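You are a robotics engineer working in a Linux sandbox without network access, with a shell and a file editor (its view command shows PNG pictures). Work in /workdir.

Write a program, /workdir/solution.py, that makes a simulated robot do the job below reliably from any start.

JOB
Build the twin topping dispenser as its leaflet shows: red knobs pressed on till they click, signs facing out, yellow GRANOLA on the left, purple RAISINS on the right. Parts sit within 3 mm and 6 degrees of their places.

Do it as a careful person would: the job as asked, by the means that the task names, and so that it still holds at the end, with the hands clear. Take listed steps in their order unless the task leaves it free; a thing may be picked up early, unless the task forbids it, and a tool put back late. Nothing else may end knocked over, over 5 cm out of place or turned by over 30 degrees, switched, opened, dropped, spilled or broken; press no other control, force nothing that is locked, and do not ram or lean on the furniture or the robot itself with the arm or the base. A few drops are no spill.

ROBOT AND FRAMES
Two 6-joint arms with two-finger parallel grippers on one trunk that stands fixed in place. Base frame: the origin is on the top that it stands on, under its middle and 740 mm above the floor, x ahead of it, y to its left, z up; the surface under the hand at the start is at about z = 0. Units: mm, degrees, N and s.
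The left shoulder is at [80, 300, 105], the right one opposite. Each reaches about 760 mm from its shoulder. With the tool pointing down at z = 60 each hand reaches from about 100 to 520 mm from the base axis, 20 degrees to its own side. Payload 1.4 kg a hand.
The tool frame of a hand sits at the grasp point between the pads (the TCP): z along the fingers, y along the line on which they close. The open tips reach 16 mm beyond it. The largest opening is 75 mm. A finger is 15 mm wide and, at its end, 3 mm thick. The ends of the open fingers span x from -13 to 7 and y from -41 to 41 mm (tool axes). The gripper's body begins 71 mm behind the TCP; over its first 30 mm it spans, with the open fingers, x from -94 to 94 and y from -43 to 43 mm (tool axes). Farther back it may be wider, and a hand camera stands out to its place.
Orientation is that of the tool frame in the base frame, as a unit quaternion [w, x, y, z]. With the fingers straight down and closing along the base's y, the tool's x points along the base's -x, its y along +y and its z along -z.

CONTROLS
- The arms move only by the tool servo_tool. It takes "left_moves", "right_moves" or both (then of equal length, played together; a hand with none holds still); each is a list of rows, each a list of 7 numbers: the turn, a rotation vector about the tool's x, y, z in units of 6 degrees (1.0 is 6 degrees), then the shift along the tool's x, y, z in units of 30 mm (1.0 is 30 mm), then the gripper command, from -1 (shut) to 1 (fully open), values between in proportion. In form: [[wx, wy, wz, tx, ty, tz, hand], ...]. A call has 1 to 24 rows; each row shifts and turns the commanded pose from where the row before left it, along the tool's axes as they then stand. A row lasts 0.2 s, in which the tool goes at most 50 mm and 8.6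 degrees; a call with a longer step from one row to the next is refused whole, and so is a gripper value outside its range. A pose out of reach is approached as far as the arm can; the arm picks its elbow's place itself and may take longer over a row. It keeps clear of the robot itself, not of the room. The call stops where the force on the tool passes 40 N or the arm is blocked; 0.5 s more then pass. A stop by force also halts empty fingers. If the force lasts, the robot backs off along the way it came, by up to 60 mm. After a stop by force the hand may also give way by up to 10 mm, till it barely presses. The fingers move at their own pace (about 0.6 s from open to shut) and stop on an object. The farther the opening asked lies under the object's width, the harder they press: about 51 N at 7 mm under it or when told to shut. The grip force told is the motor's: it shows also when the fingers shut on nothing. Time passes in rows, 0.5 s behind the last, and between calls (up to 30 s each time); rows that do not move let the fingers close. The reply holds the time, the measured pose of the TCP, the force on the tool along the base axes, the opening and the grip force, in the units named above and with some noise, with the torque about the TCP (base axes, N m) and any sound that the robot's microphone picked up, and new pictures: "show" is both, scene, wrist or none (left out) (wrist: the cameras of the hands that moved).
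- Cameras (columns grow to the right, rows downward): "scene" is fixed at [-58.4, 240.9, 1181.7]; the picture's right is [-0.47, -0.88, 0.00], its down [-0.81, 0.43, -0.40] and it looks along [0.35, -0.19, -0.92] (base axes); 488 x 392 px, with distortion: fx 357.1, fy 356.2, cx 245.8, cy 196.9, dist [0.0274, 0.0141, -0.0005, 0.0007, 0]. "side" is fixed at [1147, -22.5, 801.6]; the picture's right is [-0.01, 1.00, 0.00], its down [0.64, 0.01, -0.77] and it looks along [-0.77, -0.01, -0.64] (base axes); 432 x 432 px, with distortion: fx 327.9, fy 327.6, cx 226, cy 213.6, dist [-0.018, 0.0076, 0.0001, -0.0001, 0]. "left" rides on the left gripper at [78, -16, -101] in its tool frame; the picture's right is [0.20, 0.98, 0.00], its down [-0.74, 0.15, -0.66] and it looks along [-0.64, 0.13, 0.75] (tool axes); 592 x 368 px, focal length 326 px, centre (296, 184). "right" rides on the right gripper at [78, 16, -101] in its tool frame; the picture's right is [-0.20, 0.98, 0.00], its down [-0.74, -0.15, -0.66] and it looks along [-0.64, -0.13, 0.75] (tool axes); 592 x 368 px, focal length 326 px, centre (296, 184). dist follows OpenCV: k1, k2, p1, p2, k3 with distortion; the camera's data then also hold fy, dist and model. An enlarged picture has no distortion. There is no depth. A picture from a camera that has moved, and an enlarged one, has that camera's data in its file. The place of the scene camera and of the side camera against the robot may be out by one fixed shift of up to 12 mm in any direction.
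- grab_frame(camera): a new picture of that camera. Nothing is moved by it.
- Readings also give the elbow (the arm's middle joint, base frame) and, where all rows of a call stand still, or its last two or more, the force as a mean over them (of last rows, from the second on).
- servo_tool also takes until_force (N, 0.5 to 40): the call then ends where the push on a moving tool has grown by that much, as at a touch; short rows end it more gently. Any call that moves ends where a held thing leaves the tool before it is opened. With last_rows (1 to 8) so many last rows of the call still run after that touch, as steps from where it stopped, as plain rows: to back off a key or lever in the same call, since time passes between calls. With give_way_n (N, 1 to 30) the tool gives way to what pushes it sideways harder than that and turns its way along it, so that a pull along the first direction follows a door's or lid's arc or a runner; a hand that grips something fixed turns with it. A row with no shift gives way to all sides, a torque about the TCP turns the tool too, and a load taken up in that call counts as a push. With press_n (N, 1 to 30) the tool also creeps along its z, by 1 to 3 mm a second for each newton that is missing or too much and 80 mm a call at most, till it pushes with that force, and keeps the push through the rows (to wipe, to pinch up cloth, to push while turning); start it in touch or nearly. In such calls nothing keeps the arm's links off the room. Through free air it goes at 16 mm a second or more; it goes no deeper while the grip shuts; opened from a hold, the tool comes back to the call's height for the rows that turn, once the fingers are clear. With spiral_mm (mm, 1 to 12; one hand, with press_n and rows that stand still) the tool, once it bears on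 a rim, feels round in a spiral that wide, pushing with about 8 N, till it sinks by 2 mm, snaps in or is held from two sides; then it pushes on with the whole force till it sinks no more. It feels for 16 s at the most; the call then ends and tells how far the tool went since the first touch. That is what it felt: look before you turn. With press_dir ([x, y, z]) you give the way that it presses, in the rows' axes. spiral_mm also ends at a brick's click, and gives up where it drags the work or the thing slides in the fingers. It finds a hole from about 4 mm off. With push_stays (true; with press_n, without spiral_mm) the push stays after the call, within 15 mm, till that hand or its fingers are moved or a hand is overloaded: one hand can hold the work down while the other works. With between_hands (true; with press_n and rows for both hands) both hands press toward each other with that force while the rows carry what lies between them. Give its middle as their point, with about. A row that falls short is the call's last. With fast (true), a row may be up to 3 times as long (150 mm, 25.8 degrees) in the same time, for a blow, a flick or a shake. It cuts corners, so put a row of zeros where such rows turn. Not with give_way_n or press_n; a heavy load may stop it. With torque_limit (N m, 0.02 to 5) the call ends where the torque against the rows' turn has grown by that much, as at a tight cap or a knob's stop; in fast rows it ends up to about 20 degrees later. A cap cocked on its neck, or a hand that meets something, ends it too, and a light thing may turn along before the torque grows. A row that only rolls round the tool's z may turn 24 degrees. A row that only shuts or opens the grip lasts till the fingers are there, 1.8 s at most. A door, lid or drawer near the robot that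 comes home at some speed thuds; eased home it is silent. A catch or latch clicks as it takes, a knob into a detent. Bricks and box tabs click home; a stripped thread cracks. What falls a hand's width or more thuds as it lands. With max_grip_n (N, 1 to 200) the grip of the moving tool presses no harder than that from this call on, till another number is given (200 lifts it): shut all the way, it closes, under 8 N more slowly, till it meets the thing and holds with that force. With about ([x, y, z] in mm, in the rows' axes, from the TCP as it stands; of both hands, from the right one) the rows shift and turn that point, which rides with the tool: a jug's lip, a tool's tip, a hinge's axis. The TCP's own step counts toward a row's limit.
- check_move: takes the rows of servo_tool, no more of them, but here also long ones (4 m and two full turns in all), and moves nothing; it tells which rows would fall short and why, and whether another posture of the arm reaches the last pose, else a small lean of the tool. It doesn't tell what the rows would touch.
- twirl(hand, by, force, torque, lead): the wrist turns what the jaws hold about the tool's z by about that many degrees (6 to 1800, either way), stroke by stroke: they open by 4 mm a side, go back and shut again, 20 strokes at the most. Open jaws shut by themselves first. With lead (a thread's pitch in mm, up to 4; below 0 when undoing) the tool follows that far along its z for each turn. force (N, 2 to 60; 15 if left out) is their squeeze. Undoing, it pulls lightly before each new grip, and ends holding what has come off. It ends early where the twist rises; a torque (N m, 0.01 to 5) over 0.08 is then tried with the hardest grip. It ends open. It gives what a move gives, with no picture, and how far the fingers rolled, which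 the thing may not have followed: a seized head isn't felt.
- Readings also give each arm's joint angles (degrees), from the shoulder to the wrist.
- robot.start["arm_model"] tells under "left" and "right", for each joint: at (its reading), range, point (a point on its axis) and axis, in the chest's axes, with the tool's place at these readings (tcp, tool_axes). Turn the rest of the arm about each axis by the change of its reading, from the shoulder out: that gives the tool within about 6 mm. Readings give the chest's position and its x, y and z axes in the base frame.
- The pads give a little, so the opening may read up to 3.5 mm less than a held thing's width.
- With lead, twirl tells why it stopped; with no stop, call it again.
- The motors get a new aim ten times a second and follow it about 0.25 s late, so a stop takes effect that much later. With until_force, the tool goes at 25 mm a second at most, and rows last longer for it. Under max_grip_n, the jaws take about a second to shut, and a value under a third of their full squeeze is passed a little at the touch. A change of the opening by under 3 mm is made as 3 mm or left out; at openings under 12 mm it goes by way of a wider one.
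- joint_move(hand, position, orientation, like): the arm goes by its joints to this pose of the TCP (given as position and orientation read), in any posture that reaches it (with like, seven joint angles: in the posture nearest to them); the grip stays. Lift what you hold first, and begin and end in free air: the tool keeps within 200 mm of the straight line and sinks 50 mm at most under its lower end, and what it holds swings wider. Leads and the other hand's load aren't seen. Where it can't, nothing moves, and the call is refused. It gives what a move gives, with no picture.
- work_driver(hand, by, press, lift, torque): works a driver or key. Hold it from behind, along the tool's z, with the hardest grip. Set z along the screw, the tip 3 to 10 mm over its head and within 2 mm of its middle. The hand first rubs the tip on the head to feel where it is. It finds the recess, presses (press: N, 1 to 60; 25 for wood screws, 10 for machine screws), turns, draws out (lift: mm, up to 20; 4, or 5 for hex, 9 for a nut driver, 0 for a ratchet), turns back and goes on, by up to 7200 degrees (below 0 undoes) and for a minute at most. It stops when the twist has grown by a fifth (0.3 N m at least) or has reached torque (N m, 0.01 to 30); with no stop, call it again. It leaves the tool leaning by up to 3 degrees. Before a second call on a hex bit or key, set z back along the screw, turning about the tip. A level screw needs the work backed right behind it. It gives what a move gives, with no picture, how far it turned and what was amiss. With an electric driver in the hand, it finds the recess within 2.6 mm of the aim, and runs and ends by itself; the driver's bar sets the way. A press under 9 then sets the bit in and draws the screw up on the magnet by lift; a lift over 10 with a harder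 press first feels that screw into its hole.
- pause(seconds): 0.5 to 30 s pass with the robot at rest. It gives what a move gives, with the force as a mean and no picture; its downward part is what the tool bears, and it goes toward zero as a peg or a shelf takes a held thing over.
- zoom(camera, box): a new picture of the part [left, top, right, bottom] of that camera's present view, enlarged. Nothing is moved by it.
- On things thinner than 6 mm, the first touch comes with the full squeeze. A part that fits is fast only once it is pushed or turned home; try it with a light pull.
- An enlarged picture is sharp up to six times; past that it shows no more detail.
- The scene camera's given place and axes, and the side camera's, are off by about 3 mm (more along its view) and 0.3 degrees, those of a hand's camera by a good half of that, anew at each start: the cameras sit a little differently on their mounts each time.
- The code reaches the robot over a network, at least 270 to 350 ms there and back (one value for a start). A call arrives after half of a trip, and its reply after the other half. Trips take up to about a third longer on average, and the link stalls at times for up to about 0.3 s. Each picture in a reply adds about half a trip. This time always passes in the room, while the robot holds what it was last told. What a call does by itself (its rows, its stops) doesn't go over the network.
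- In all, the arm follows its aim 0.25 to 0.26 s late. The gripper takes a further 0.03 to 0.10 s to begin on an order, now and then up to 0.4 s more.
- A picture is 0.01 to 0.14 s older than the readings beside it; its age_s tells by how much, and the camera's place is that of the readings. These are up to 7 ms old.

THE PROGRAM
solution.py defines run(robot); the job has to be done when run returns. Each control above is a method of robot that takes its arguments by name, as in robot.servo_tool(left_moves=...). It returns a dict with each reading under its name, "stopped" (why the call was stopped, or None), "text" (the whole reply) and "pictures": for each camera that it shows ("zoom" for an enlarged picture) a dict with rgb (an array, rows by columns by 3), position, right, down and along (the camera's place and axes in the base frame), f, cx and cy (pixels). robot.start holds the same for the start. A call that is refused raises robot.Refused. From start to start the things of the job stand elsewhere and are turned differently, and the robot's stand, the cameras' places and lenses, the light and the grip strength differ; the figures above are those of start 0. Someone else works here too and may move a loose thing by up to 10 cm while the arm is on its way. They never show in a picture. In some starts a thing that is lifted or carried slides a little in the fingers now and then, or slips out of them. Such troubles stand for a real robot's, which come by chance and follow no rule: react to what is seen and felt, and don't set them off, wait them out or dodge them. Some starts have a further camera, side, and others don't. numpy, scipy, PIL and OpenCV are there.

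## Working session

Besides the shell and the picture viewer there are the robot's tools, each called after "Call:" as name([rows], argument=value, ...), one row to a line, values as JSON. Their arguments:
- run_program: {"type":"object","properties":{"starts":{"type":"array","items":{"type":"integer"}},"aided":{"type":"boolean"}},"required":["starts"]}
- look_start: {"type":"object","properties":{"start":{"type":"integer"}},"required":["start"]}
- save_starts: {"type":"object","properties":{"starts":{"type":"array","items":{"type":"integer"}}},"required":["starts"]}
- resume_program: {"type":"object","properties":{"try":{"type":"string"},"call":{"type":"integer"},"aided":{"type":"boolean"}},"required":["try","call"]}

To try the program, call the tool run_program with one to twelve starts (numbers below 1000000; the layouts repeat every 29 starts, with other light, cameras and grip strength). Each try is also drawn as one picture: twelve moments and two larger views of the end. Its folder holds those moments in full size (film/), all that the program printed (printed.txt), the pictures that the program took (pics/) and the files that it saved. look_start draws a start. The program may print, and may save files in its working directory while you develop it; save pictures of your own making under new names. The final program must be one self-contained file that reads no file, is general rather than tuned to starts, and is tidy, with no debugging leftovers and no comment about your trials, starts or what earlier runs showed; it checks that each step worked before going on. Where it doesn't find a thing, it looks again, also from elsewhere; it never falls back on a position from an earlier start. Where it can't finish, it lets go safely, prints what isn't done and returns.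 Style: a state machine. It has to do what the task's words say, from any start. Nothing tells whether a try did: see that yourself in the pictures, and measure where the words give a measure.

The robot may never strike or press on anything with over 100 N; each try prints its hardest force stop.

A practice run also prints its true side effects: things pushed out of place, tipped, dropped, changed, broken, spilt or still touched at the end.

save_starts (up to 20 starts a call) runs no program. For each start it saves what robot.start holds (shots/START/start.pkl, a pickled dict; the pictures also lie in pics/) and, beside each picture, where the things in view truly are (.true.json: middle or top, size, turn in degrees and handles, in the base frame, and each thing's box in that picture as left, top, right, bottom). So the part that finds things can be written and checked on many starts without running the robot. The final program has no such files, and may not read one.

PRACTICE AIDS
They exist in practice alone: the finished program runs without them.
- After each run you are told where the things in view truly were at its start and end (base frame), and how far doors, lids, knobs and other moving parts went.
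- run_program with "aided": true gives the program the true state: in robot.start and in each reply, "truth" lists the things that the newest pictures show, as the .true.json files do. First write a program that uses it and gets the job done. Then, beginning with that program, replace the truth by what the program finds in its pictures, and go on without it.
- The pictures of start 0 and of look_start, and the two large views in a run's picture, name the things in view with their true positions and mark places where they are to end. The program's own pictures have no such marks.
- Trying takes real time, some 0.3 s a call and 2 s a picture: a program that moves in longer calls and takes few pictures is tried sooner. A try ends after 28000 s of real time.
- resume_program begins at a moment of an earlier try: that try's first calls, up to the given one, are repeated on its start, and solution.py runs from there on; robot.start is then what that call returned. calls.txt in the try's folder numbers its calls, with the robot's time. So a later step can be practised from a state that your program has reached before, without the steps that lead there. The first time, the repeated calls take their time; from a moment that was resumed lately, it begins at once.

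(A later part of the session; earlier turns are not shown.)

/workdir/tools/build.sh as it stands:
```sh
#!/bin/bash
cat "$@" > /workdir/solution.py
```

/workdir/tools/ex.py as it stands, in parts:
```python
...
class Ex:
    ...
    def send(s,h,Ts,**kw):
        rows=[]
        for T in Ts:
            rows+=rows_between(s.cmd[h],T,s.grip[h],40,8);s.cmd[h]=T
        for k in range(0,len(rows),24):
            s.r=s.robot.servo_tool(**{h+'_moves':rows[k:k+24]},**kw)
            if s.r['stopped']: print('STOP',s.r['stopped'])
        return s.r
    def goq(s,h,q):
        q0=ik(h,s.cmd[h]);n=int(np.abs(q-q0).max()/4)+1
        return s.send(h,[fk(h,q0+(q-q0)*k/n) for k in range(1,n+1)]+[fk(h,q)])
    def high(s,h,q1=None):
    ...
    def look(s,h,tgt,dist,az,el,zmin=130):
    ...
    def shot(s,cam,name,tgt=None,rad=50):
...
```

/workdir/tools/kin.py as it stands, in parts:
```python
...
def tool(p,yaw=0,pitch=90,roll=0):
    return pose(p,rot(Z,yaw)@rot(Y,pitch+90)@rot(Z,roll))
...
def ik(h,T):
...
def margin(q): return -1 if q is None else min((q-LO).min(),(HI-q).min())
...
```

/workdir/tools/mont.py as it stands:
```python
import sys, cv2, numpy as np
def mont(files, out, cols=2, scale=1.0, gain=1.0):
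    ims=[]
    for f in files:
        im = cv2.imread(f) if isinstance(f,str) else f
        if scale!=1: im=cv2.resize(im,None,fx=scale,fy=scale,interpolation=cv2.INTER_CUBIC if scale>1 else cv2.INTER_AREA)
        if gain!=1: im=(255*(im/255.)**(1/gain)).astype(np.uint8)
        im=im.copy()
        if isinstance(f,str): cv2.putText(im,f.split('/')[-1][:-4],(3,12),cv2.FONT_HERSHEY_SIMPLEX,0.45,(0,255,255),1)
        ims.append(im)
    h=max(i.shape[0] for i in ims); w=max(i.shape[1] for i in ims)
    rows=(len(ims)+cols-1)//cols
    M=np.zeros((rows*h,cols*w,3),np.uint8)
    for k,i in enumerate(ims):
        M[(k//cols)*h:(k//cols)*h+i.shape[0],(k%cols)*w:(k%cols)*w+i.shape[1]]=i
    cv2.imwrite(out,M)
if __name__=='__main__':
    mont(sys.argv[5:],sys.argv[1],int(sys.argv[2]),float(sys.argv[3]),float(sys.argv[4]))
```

Call:
run_program(starts=[0])

```text
start 0: the program ran to its end; ended at 23 s after 20 calls; force stops 0; side effects: none; picture: runs/005_start0/film.png
truly, at the start (base frame, mm): dispenser stand middle [334.0, 2.0, 54.0], turned -93.0 degrees; catch pan middle [353.0, 309.0, 11.0], turned -80.0 degrees; black chute middle [279.0, 196.0, 19.0], turned -69.0 degrees; wheel housing middle [104.0, 75.0, 20.0], turned 23.0 degrees; paddle wheel middle [492.0, 72.0, 21.0], turned -90.0 degrees; clear hopper middle [575.0, 398.0, 53.0], turned -156.0 degrees; granola sign middle [458.0, -7.0, 22.0], turned -102.0 degrees; hopper cover middle [485.0, 195.0, 16.0], turned -90.0 degrees; catch pan middle [406.0, -384.0, 11.0], turned -153.0 degrees; black chute middle [239.0, -218.0, 19.0], turned 164.0 degrees; wheel housing middle [323.0, -189.0, 20.0], turned 87.0 degrees; paddle wheel middle [480.0, -104.0, 21.0], turned -87.0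 degrees; clear hopper middle [620.0, -384.0, 53.0], turned 120.0 degrees; raisins sign middle [509.0, -19.0, 22.0], turned -102.0 degrees; hopper cover middle [485.0, -215.0, 16.0], turned -90.0 degrees; red knob middle [138.0, 177.0, 15.0], turned 55.0 degrees
truly, at the end (base frame, mm): dispenser stand middle [334.0, 2.0, 54.0], turned -93.0 degrees; catch pan middle [353.0, 309.0, 11.0], turned -80.0 degrees; black chute middle [279.0, 196.0, 19.0], turned -69.0 degrees; wheel housing middle [104.0, 75.0, 20.0], turned 23.0 degrees; paddle wheel middle [492.0, 72.0, 21.0], turned -90.0 degrees; clear hopper middle [575.0, 398.0, 53.0], turned -156.0 degrees; granola sign middle [458.0, -7.0, 22.0], turned -102.0 degrees; hopper cover middle [485.0, 195.0, 16.0], turned -90.0 degrees; catch pan middle [406.0, -384.0, 11.0], turned -153.0 degrees; black chute middle [239.0, -218.0, 19.0], turned 164.0 degrees; wheel housing middle [323.0, -189.0, 20.0], turned 87.0 degrees; paddle wheel middle [480.0, -104.0, 21.0], turned -87.0 degrees; clear hopper middle [620.0, -384.0, 53.0], turned 120.0 degrees; raisins sign middle [509.0, -19.0, 22.0], turned -102.0 degrees; hopper cover middle [485.0, -215.0, 16.0], turned -90.0 degrees; red knob middle [138.0, 177.0, 15.0], turned 55.0 degrees
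(array([-0. ,  0.2,  0.3]), array([ 0.1, -0.1, -0. ])) [-0.43296261 25.53240101 76.42205214 79.18880485 -0.35238784 -0.42944678] [-0.4 25.6 76.4 79.2 -0.5 -0.4]
[[ 2.02000e-01 -7.39000e-01 -6.43000e-01  7.60460e+01]
 [ 9.79000e-01  1.54000e-01  1.30000e-01 -1.59140e+01]
 [ 3.00000e-03 -6.56000e-01  7.55000e-01 -1.01506e+02]
 [ 0.00000e+00  0.00000e+00  0.00000e+00  1.00000e+00]] [[   0.19905992   -0.74117935   -0.64111491   78.        ]
 [   0.97998732    0.15055205    0.13022647  -16.        ]
 [  -0.           -0.65420735    0.75631524 -101.        ]
 [   0.            0.            0.            1.        ]]
(array([-0. , -0.2, -0.4]), array([ 0.1, -0. , -0. ])) [ 0.34206438 26.47827688 73.63101801 81.37789301  0.35408866  0.4520602 ] [ 0.4 26.5 73.5 81.5  0.3  0.5]
[[-2.04000e-01 -7.39000e-01 -6.42000e-01  7.78140e+01]
 [ 9.79000e-01 -1.52000e-01 -1.36000e-01  1.59660e+01]
 [ 3.00000e-03 -6.56000e-01  7.54000e-01 -1.02118e+02]
 [ 0.00000e+00  0.00000e+00  0.00000e+00  1.00000e+00]] [[  -0.19905992   -0.74117935   -0.64111491   78.        ]
 [   0.97998732   -0.15055205   -0.13022647   16.        ]
 [   0.           -0.65420735    0.75631524 -101.        ]
 [   0.            0.            0.            1.        ]]
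```

```bash
cd /workdir; R=runs/005_start0; python3 - <<'EOF'
import sys,cv2; sys.path.insert(0,'tools')
from mont import mont
R='runs/005_start0/'
mont([cv2.imread(R+f'L{j}{i}.png')[::-1,::-1].copy() for j in range(3) for i in range(4)],'v/a.png',4,0.85,1.1)
EOF
```

```text
(no output)
```

View /workdir/v/a.png

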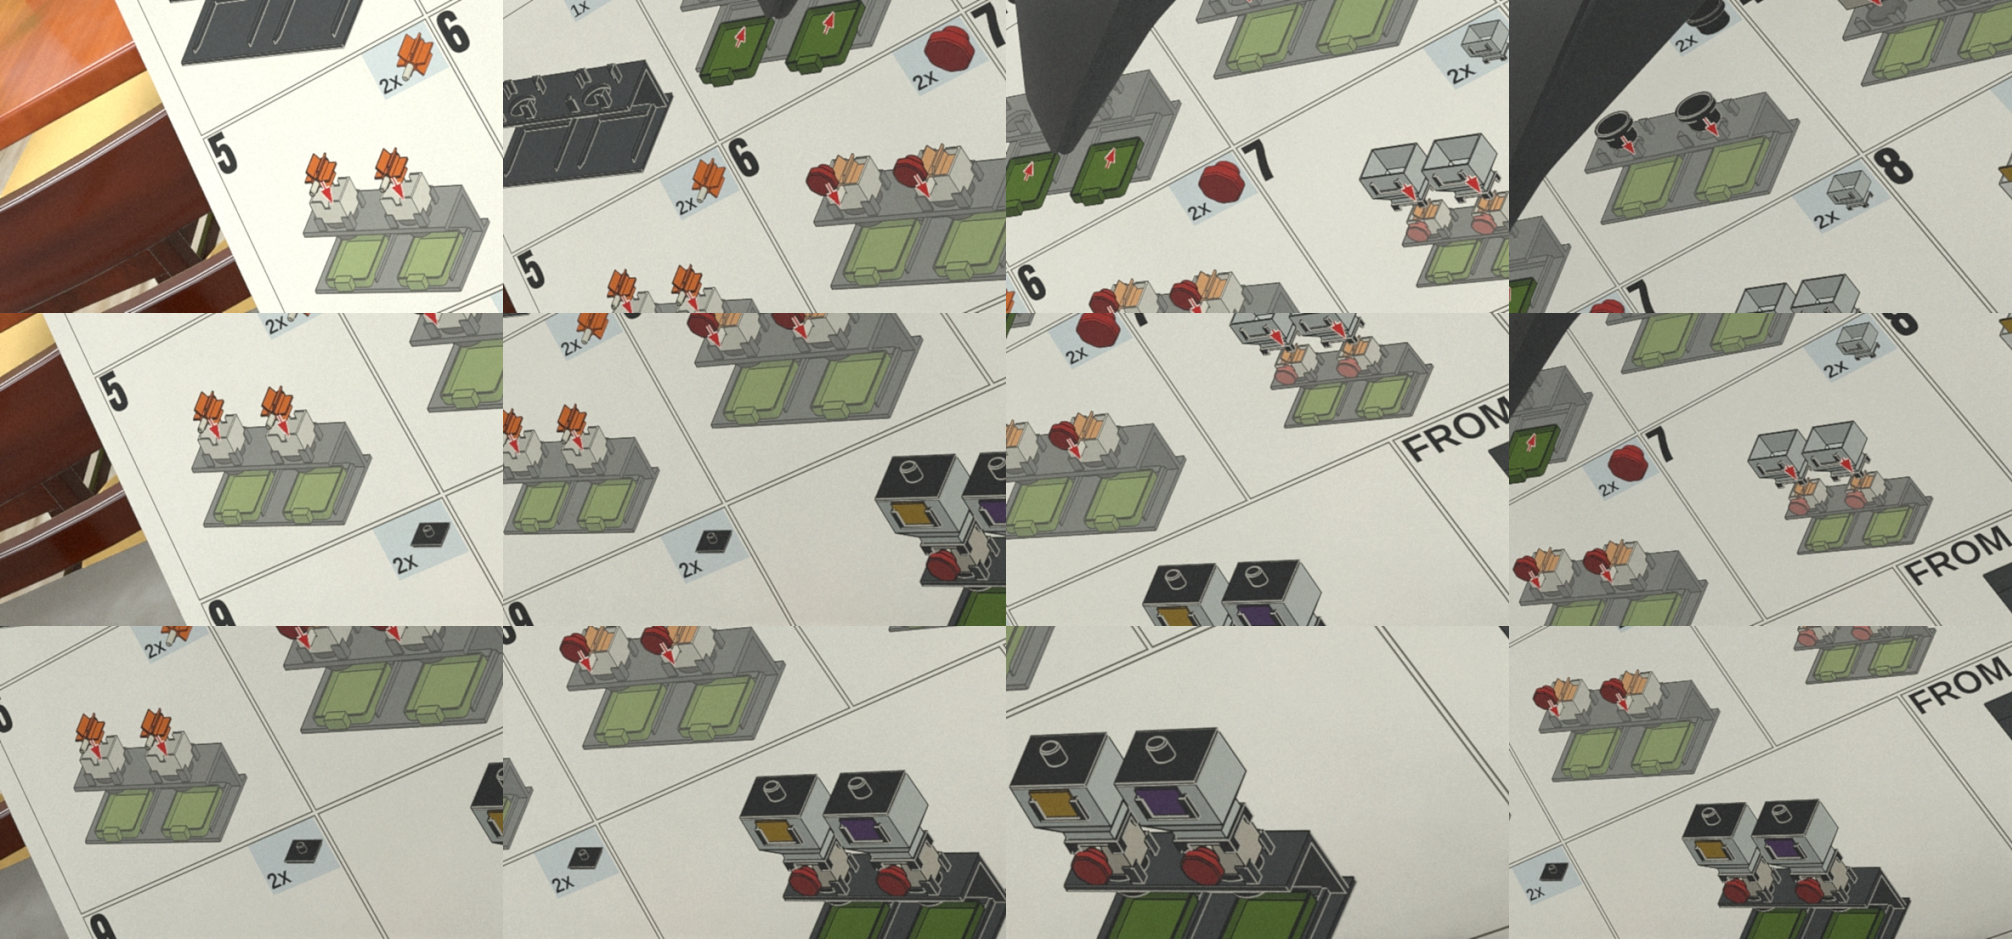

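```bash
cd /workdir; cat > tools/e3.py <<'EOF'
def run(robot):
    e=Ex(robot)
    def v(h,name,tgt,dist,az,el,rad):
        if e.look(h,tgt,dist,az,el):
            e.shot(h,name,tgt,rad)
    e.high('left',30)
    for k,(az,el) in enumerate([(180,40),(230,40),(270,40),(200,80)]):
        v('right',f'stand{k}',[334,2,54],400,az,el,140)
        e.shot('right',f'standR{k}',[345,-65,95],55)
        e.shot('right',f'standF{k}',[290,-65,10],70)
    for k,(az,el) in enumerate([(180,40),(230,35),(270,30),(200,85)]):
        v('right',f'wheel{k}',[480,-104,21],280,az,el,45)
        e.shot('right',f'sign{k}',[484,-13,20],55)
        e.shot('right',f'cover{k}',[485,-215,16],70)
    for k,(az,el) in enumerate([(180,40),(270,35),(200,85)]):
        v('right',f'hous{k}',[323,-189,20],280,az,el,45)
        e.shot('right',f'chute{k}',[239,-218,19],45)
        e.shot('right',f'knob{k}',[292,-290,15],45)
    for k,(az,el) in enumerate([(117,35),(207,35),(200,85)]):
        v('right',f'pan{k}',[406,-384,11],300,az,el,80)
    for k,(az,el) in enumerate([(210,25),(120,25),(165,35),(180,75)]):
        v('right',f'hop{k}',[620,-384,53],330,az,el,80)
    e.high('right',-30)
    for k,(az,el) in enumerate([(114,30),(204,25),(180,75)]):
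        v('left',f'hopL{k}',[575,398,53],330,az,el,80)
    e.high('left',30)
    e.high('right',0)
    for k,(pitch,roll,g) in enumerate([(50,0,1),(50,90,1),(50,90,-1),(-40,0,1),(-40,0,-1),(-40,90,0)]):
        e.grip['right']=g
        T=tool([480,-200,330 if pitch>0 else 500],0,pitch,roll)
        q=ik('right',T)
        if margin(q)<1: print('no',k,q);continue
        e.goq('right',q);e.send('right',[T]*3)
        e.shot('side',f'grip{k}',(T@[0,0,-80,1])[:3],140)
        e.shot('side',f'gript{k}',(T@[0,0,-20,1])[:3],60)
        e.shot('scene',f'grips{k}',(T@[0,0,-80,1])[:3],140)
        e.shot('right',f'gripw{k}')
EOF
tools/build.sh tools/kin.py tools/ex.py tools/e3.py
```

```text
(no output)
```

Call:
run_program(starts=[0])

```text
start 0: the program ran to its end; ended at 360 s after 178 calls; force stops 0; side effects: none; picture: runs/006_start0/film.png
truly, at the start (base frame, mm): dispenser stand middle [334.0, 2.0, 54.0], turned -93.0 degrees; catch pan middle [353.0, 309.0, 11.0], turned -80.0 degrees; black chute middle [279.0, 196.0, 19.0], turned -69.0 degrees; wheel housing middle [104.0, 75.0, 20.0], turned 23.0 degrees; paddle wheel middle [492.0, 72.0, 21.0], turned -90.0 degrees; clear hopper middle [575.0, 398.0, 53.0], turned -156.0 degrees; granola sign middle [458.0, -7.0, 22.0], turned -102.0 degrees; hopper cover middle [485.0, 195.0, 16.0], turned -90.0 degrees; catch pan middle [406.0, -384.0, 11.0], turned -153.0 degrees; black chute middle [239.0, -218.0, 19.0], turned 164.0 degrees; wheel housing middle [323.0, -189.0, 20.0], turned 87.0 degrees; paddle wheel middle [480.0, -104.0, 21.0], turned -87.0 degrees; clear hopper middle [620.0, -384.0, 53.0], turned 120.0 degrees; raisins sign middle [509.0, -19.0, 22.0], turned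 -102.0 degrees; hopper cover middle [485.0, -215.0, 16.0], turned -90.0 degrees; red knob middle [138.0, 177.0, 15.0], turned 55.0 degrees
truly, at the end (base frame, mm): dispenser stand middle [334.0, 2.0, 54.0], turned -93.0 degrees; catch pan middle [353.0, 309.0, 11.0], turned -80.0 degrees; black chute middle [279.0, 196.0, 19.0], turned -69.0 degrees; wheel housing middle [104.0, 75.0, 20.0], turned 23.0 degrees; paddle wheel middle [492.0, 72.0, 21.0], turned -90.0 degrees; clear hopper middle [575.0, 398.0, 53.0], turned -156.0 degrees; granola sign middle [458.0, -7.0, 22.0], turned -102.0 degrees; hopper cover middle [485.0, 195.0, 16.0], turned -90.0 degrees; catch pan middle [406.0, -384.0, 11.0], turned -153.0 degrees; black chute middle [239.0, -218.0, 19.0], turned 164.0 degrees; wheel housing middle [323.0, -189.0, 20.0], turned 87.0 degrees; paddle wheel middle [480.0, -104.0, 21.0], turned -87.0 degrees; clear hopper middle [620.0, -384.0, 53.0], turned 120.0 degrees; raisins sign middle [509.0, -19.0, 22.0], turned -102.0 degrees; hopper cover middle [485.0, -215.0, 16.0], turned -90.0 degrees; red knob middle [138.0, 177.0, 15.0], turned 55.0 degrees
no 0 None
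```

```bash
cd /workdir; R=runs/006_start0; python3 tools/mont.py v/a.png 3 1 1.5 $R/stand0.png $R/standR0.png $R/standF0.png $R/stand1.png $R/standR1.png $R/standF1.png $R/stand2.png $R/standR2.png $R/standF2.png $R/stand3.png $R/standR3.png $R/standF3.png; python3 tools/mont.py v/b.png 3 1 1.3 $R/{wheel,sign,cover}0.png $R/{wheel,sign,cover}1.png $R/{wheel,sign,cover}2.png $R/{wheel,sign,cover}3.png;  python3 tools/mont.py v/c.png 3 1 1.3 $R/{hous,chute,knob}0.png $R/{hous,chute,knob}1.png $R/{hous,chute,knob}2.png $R/pan?.png; python3 tools/mont.py v/d.png 3 1 1.1 $R/hop*.png
```

```text
(no output)
```

View /workdir/v/a.png

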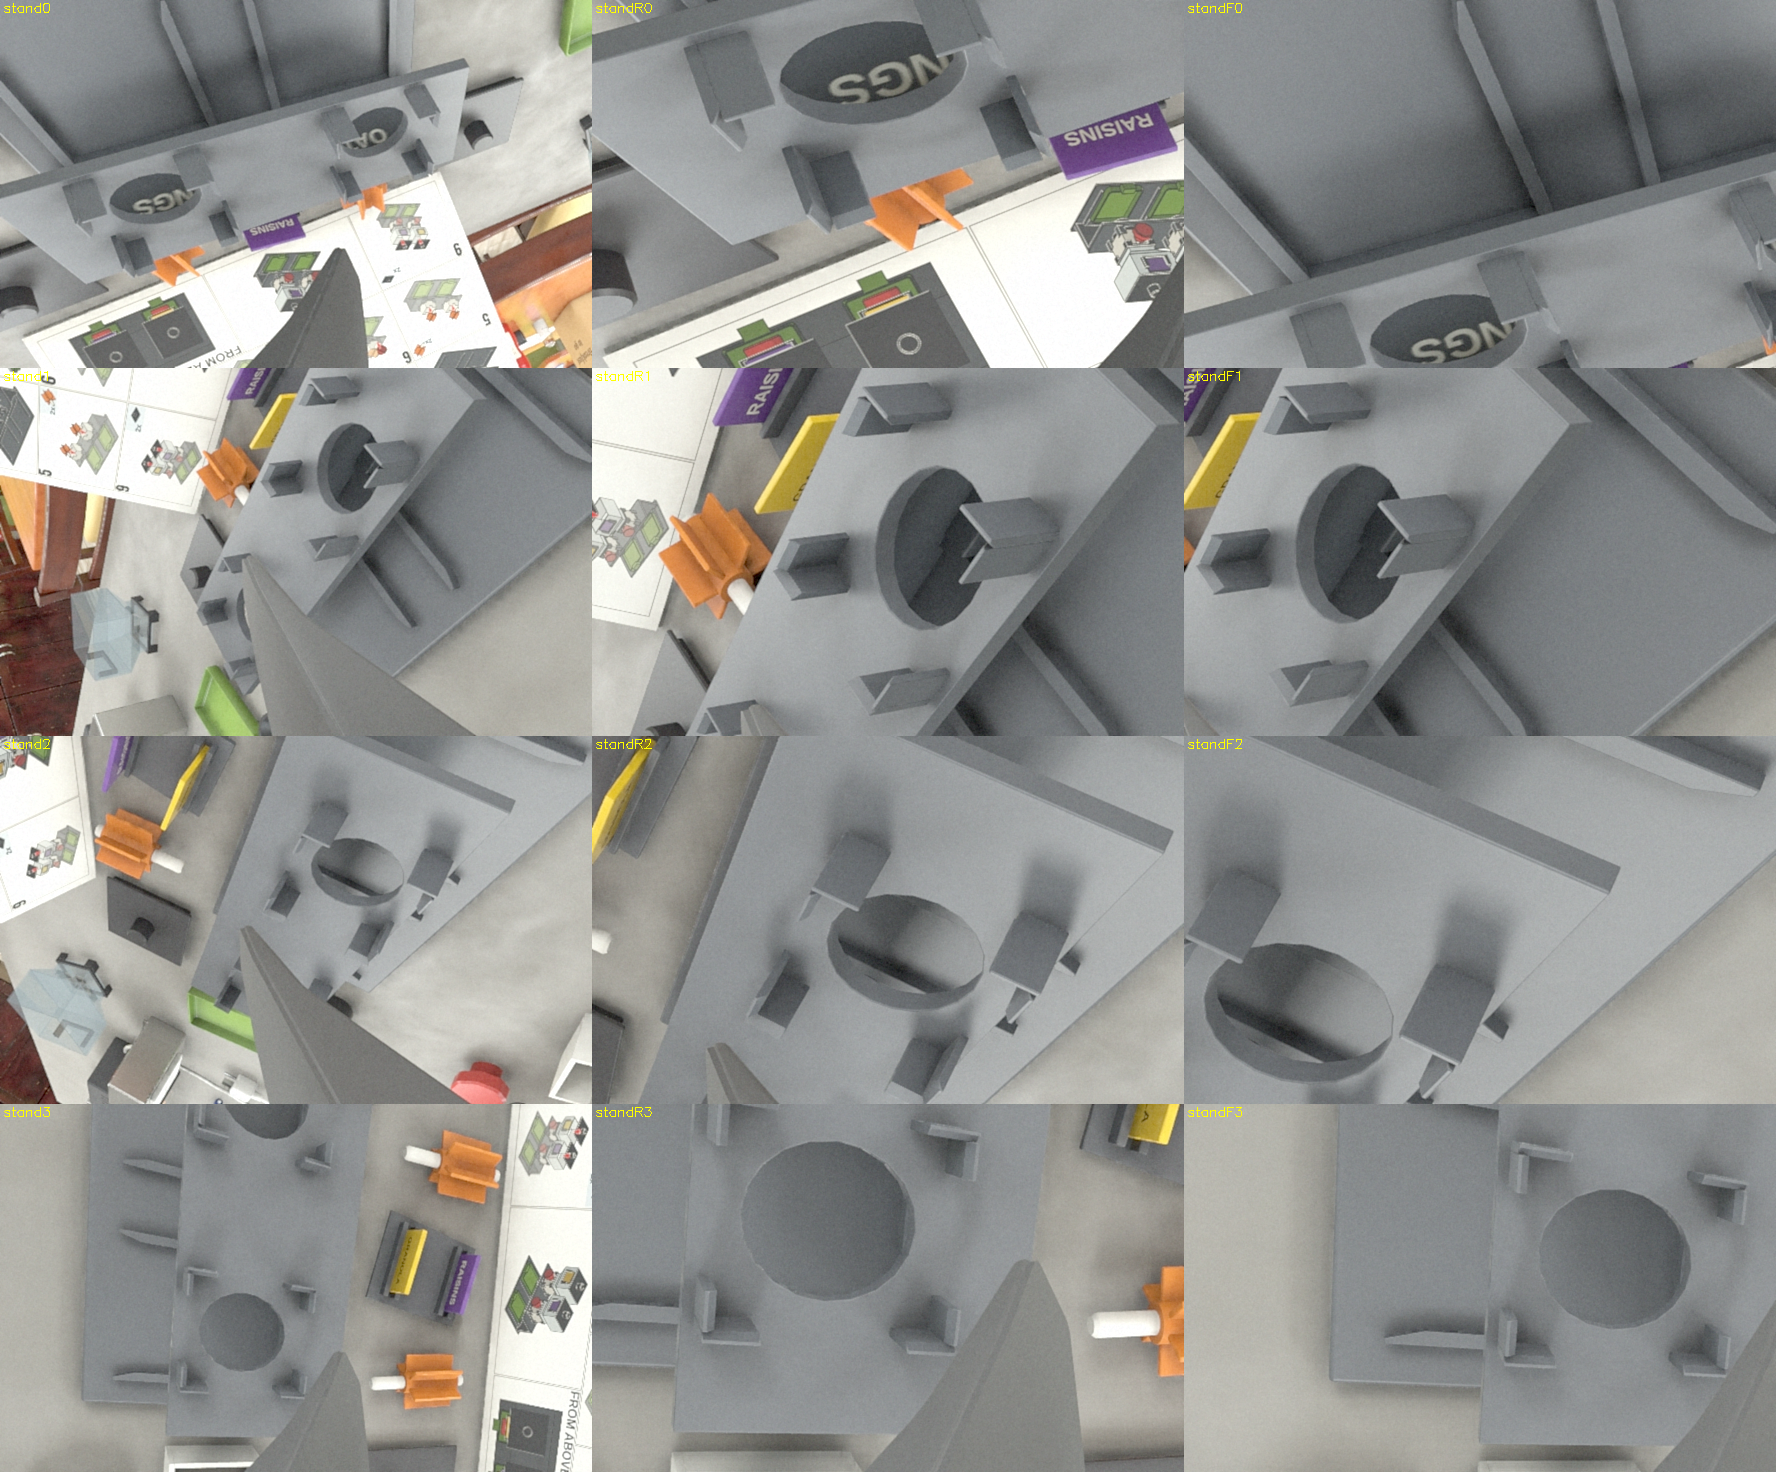

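View /workdir/v/b.png

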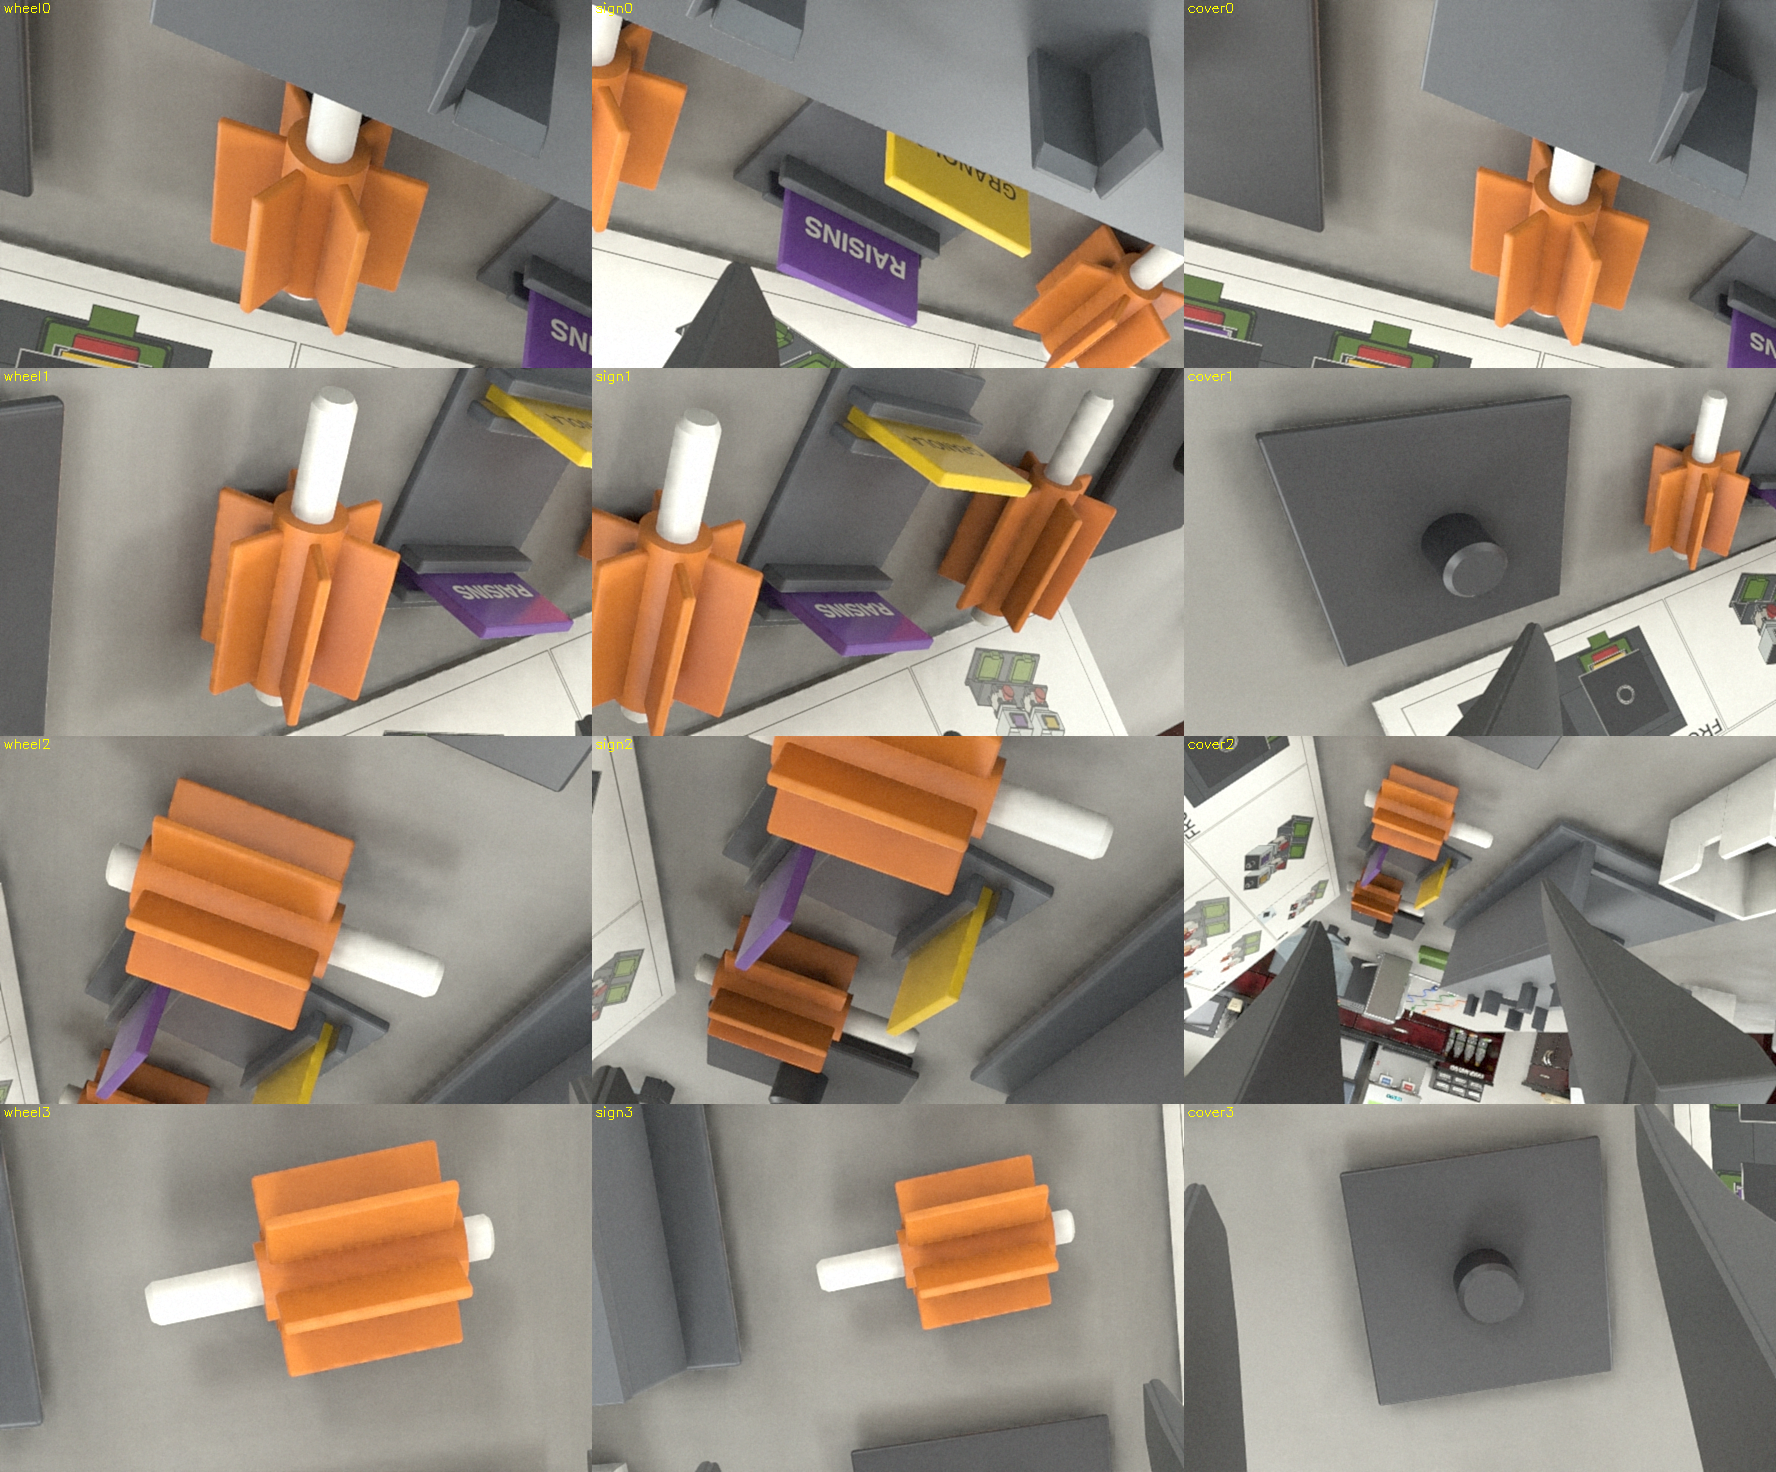

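View /workdir/v/c.png

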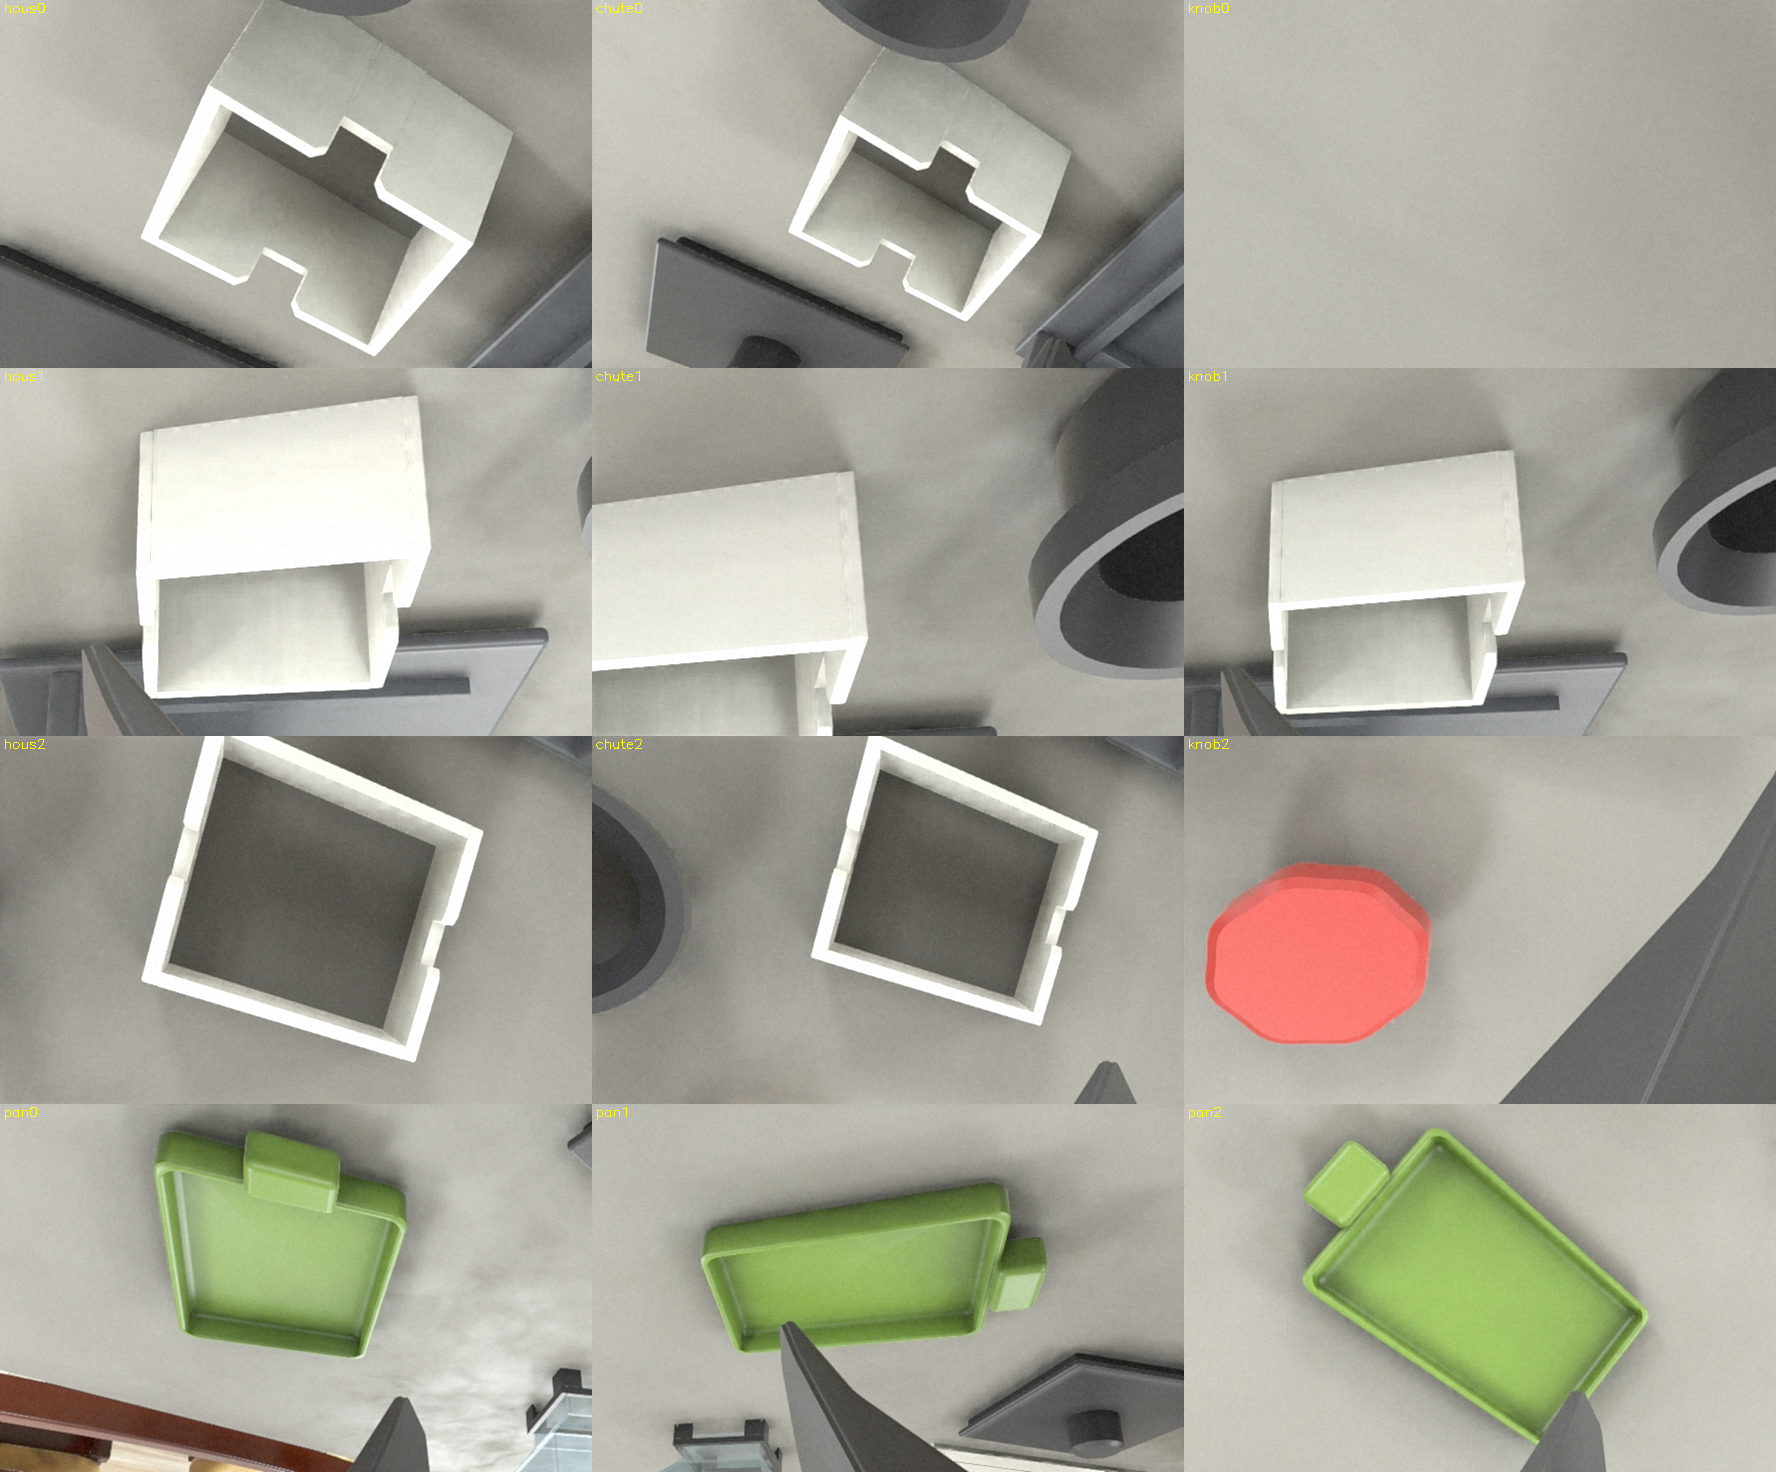

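View /workdir/v/d.png

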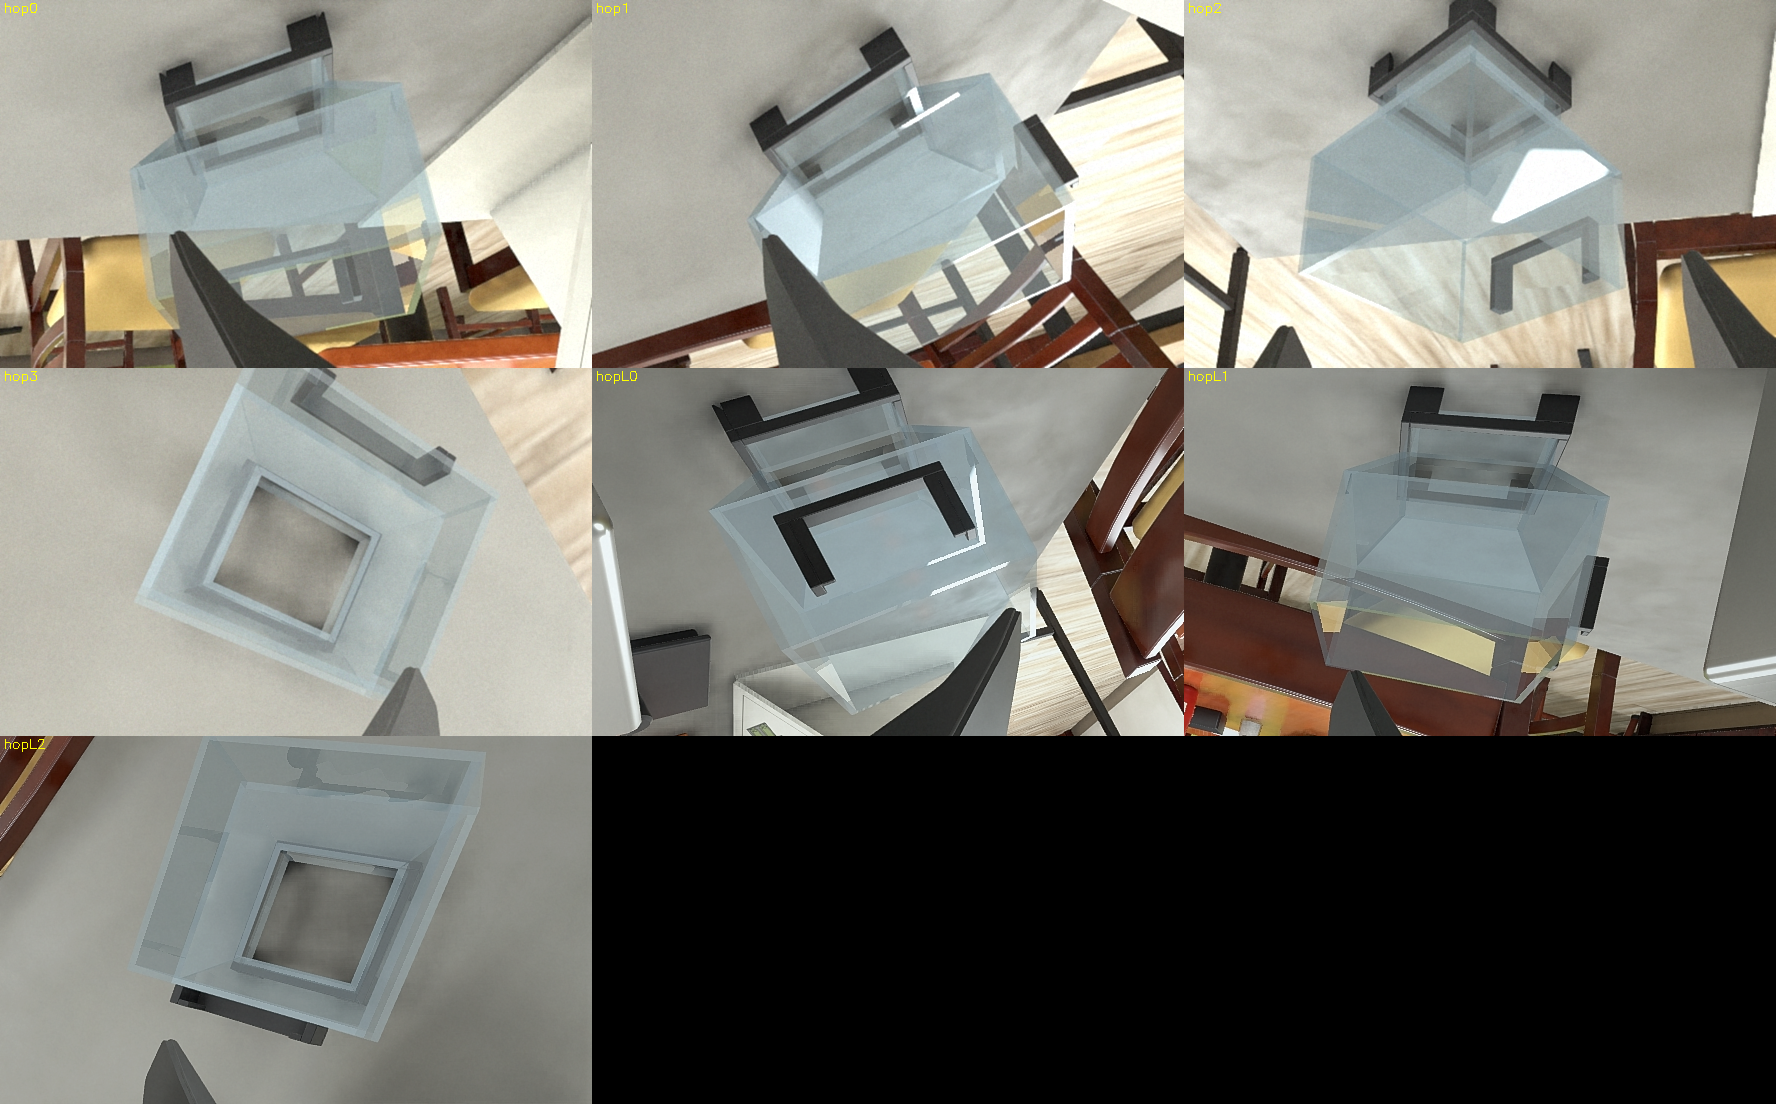

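```bash
cd /workdir; R=runs/006_start0; python3 tools/mont.py v/a.png 5 0.9 1.6 $R/grip[1-5].png $R/gript[1-5].png $R/grips[1-5].png
```

```text
(no output)
```

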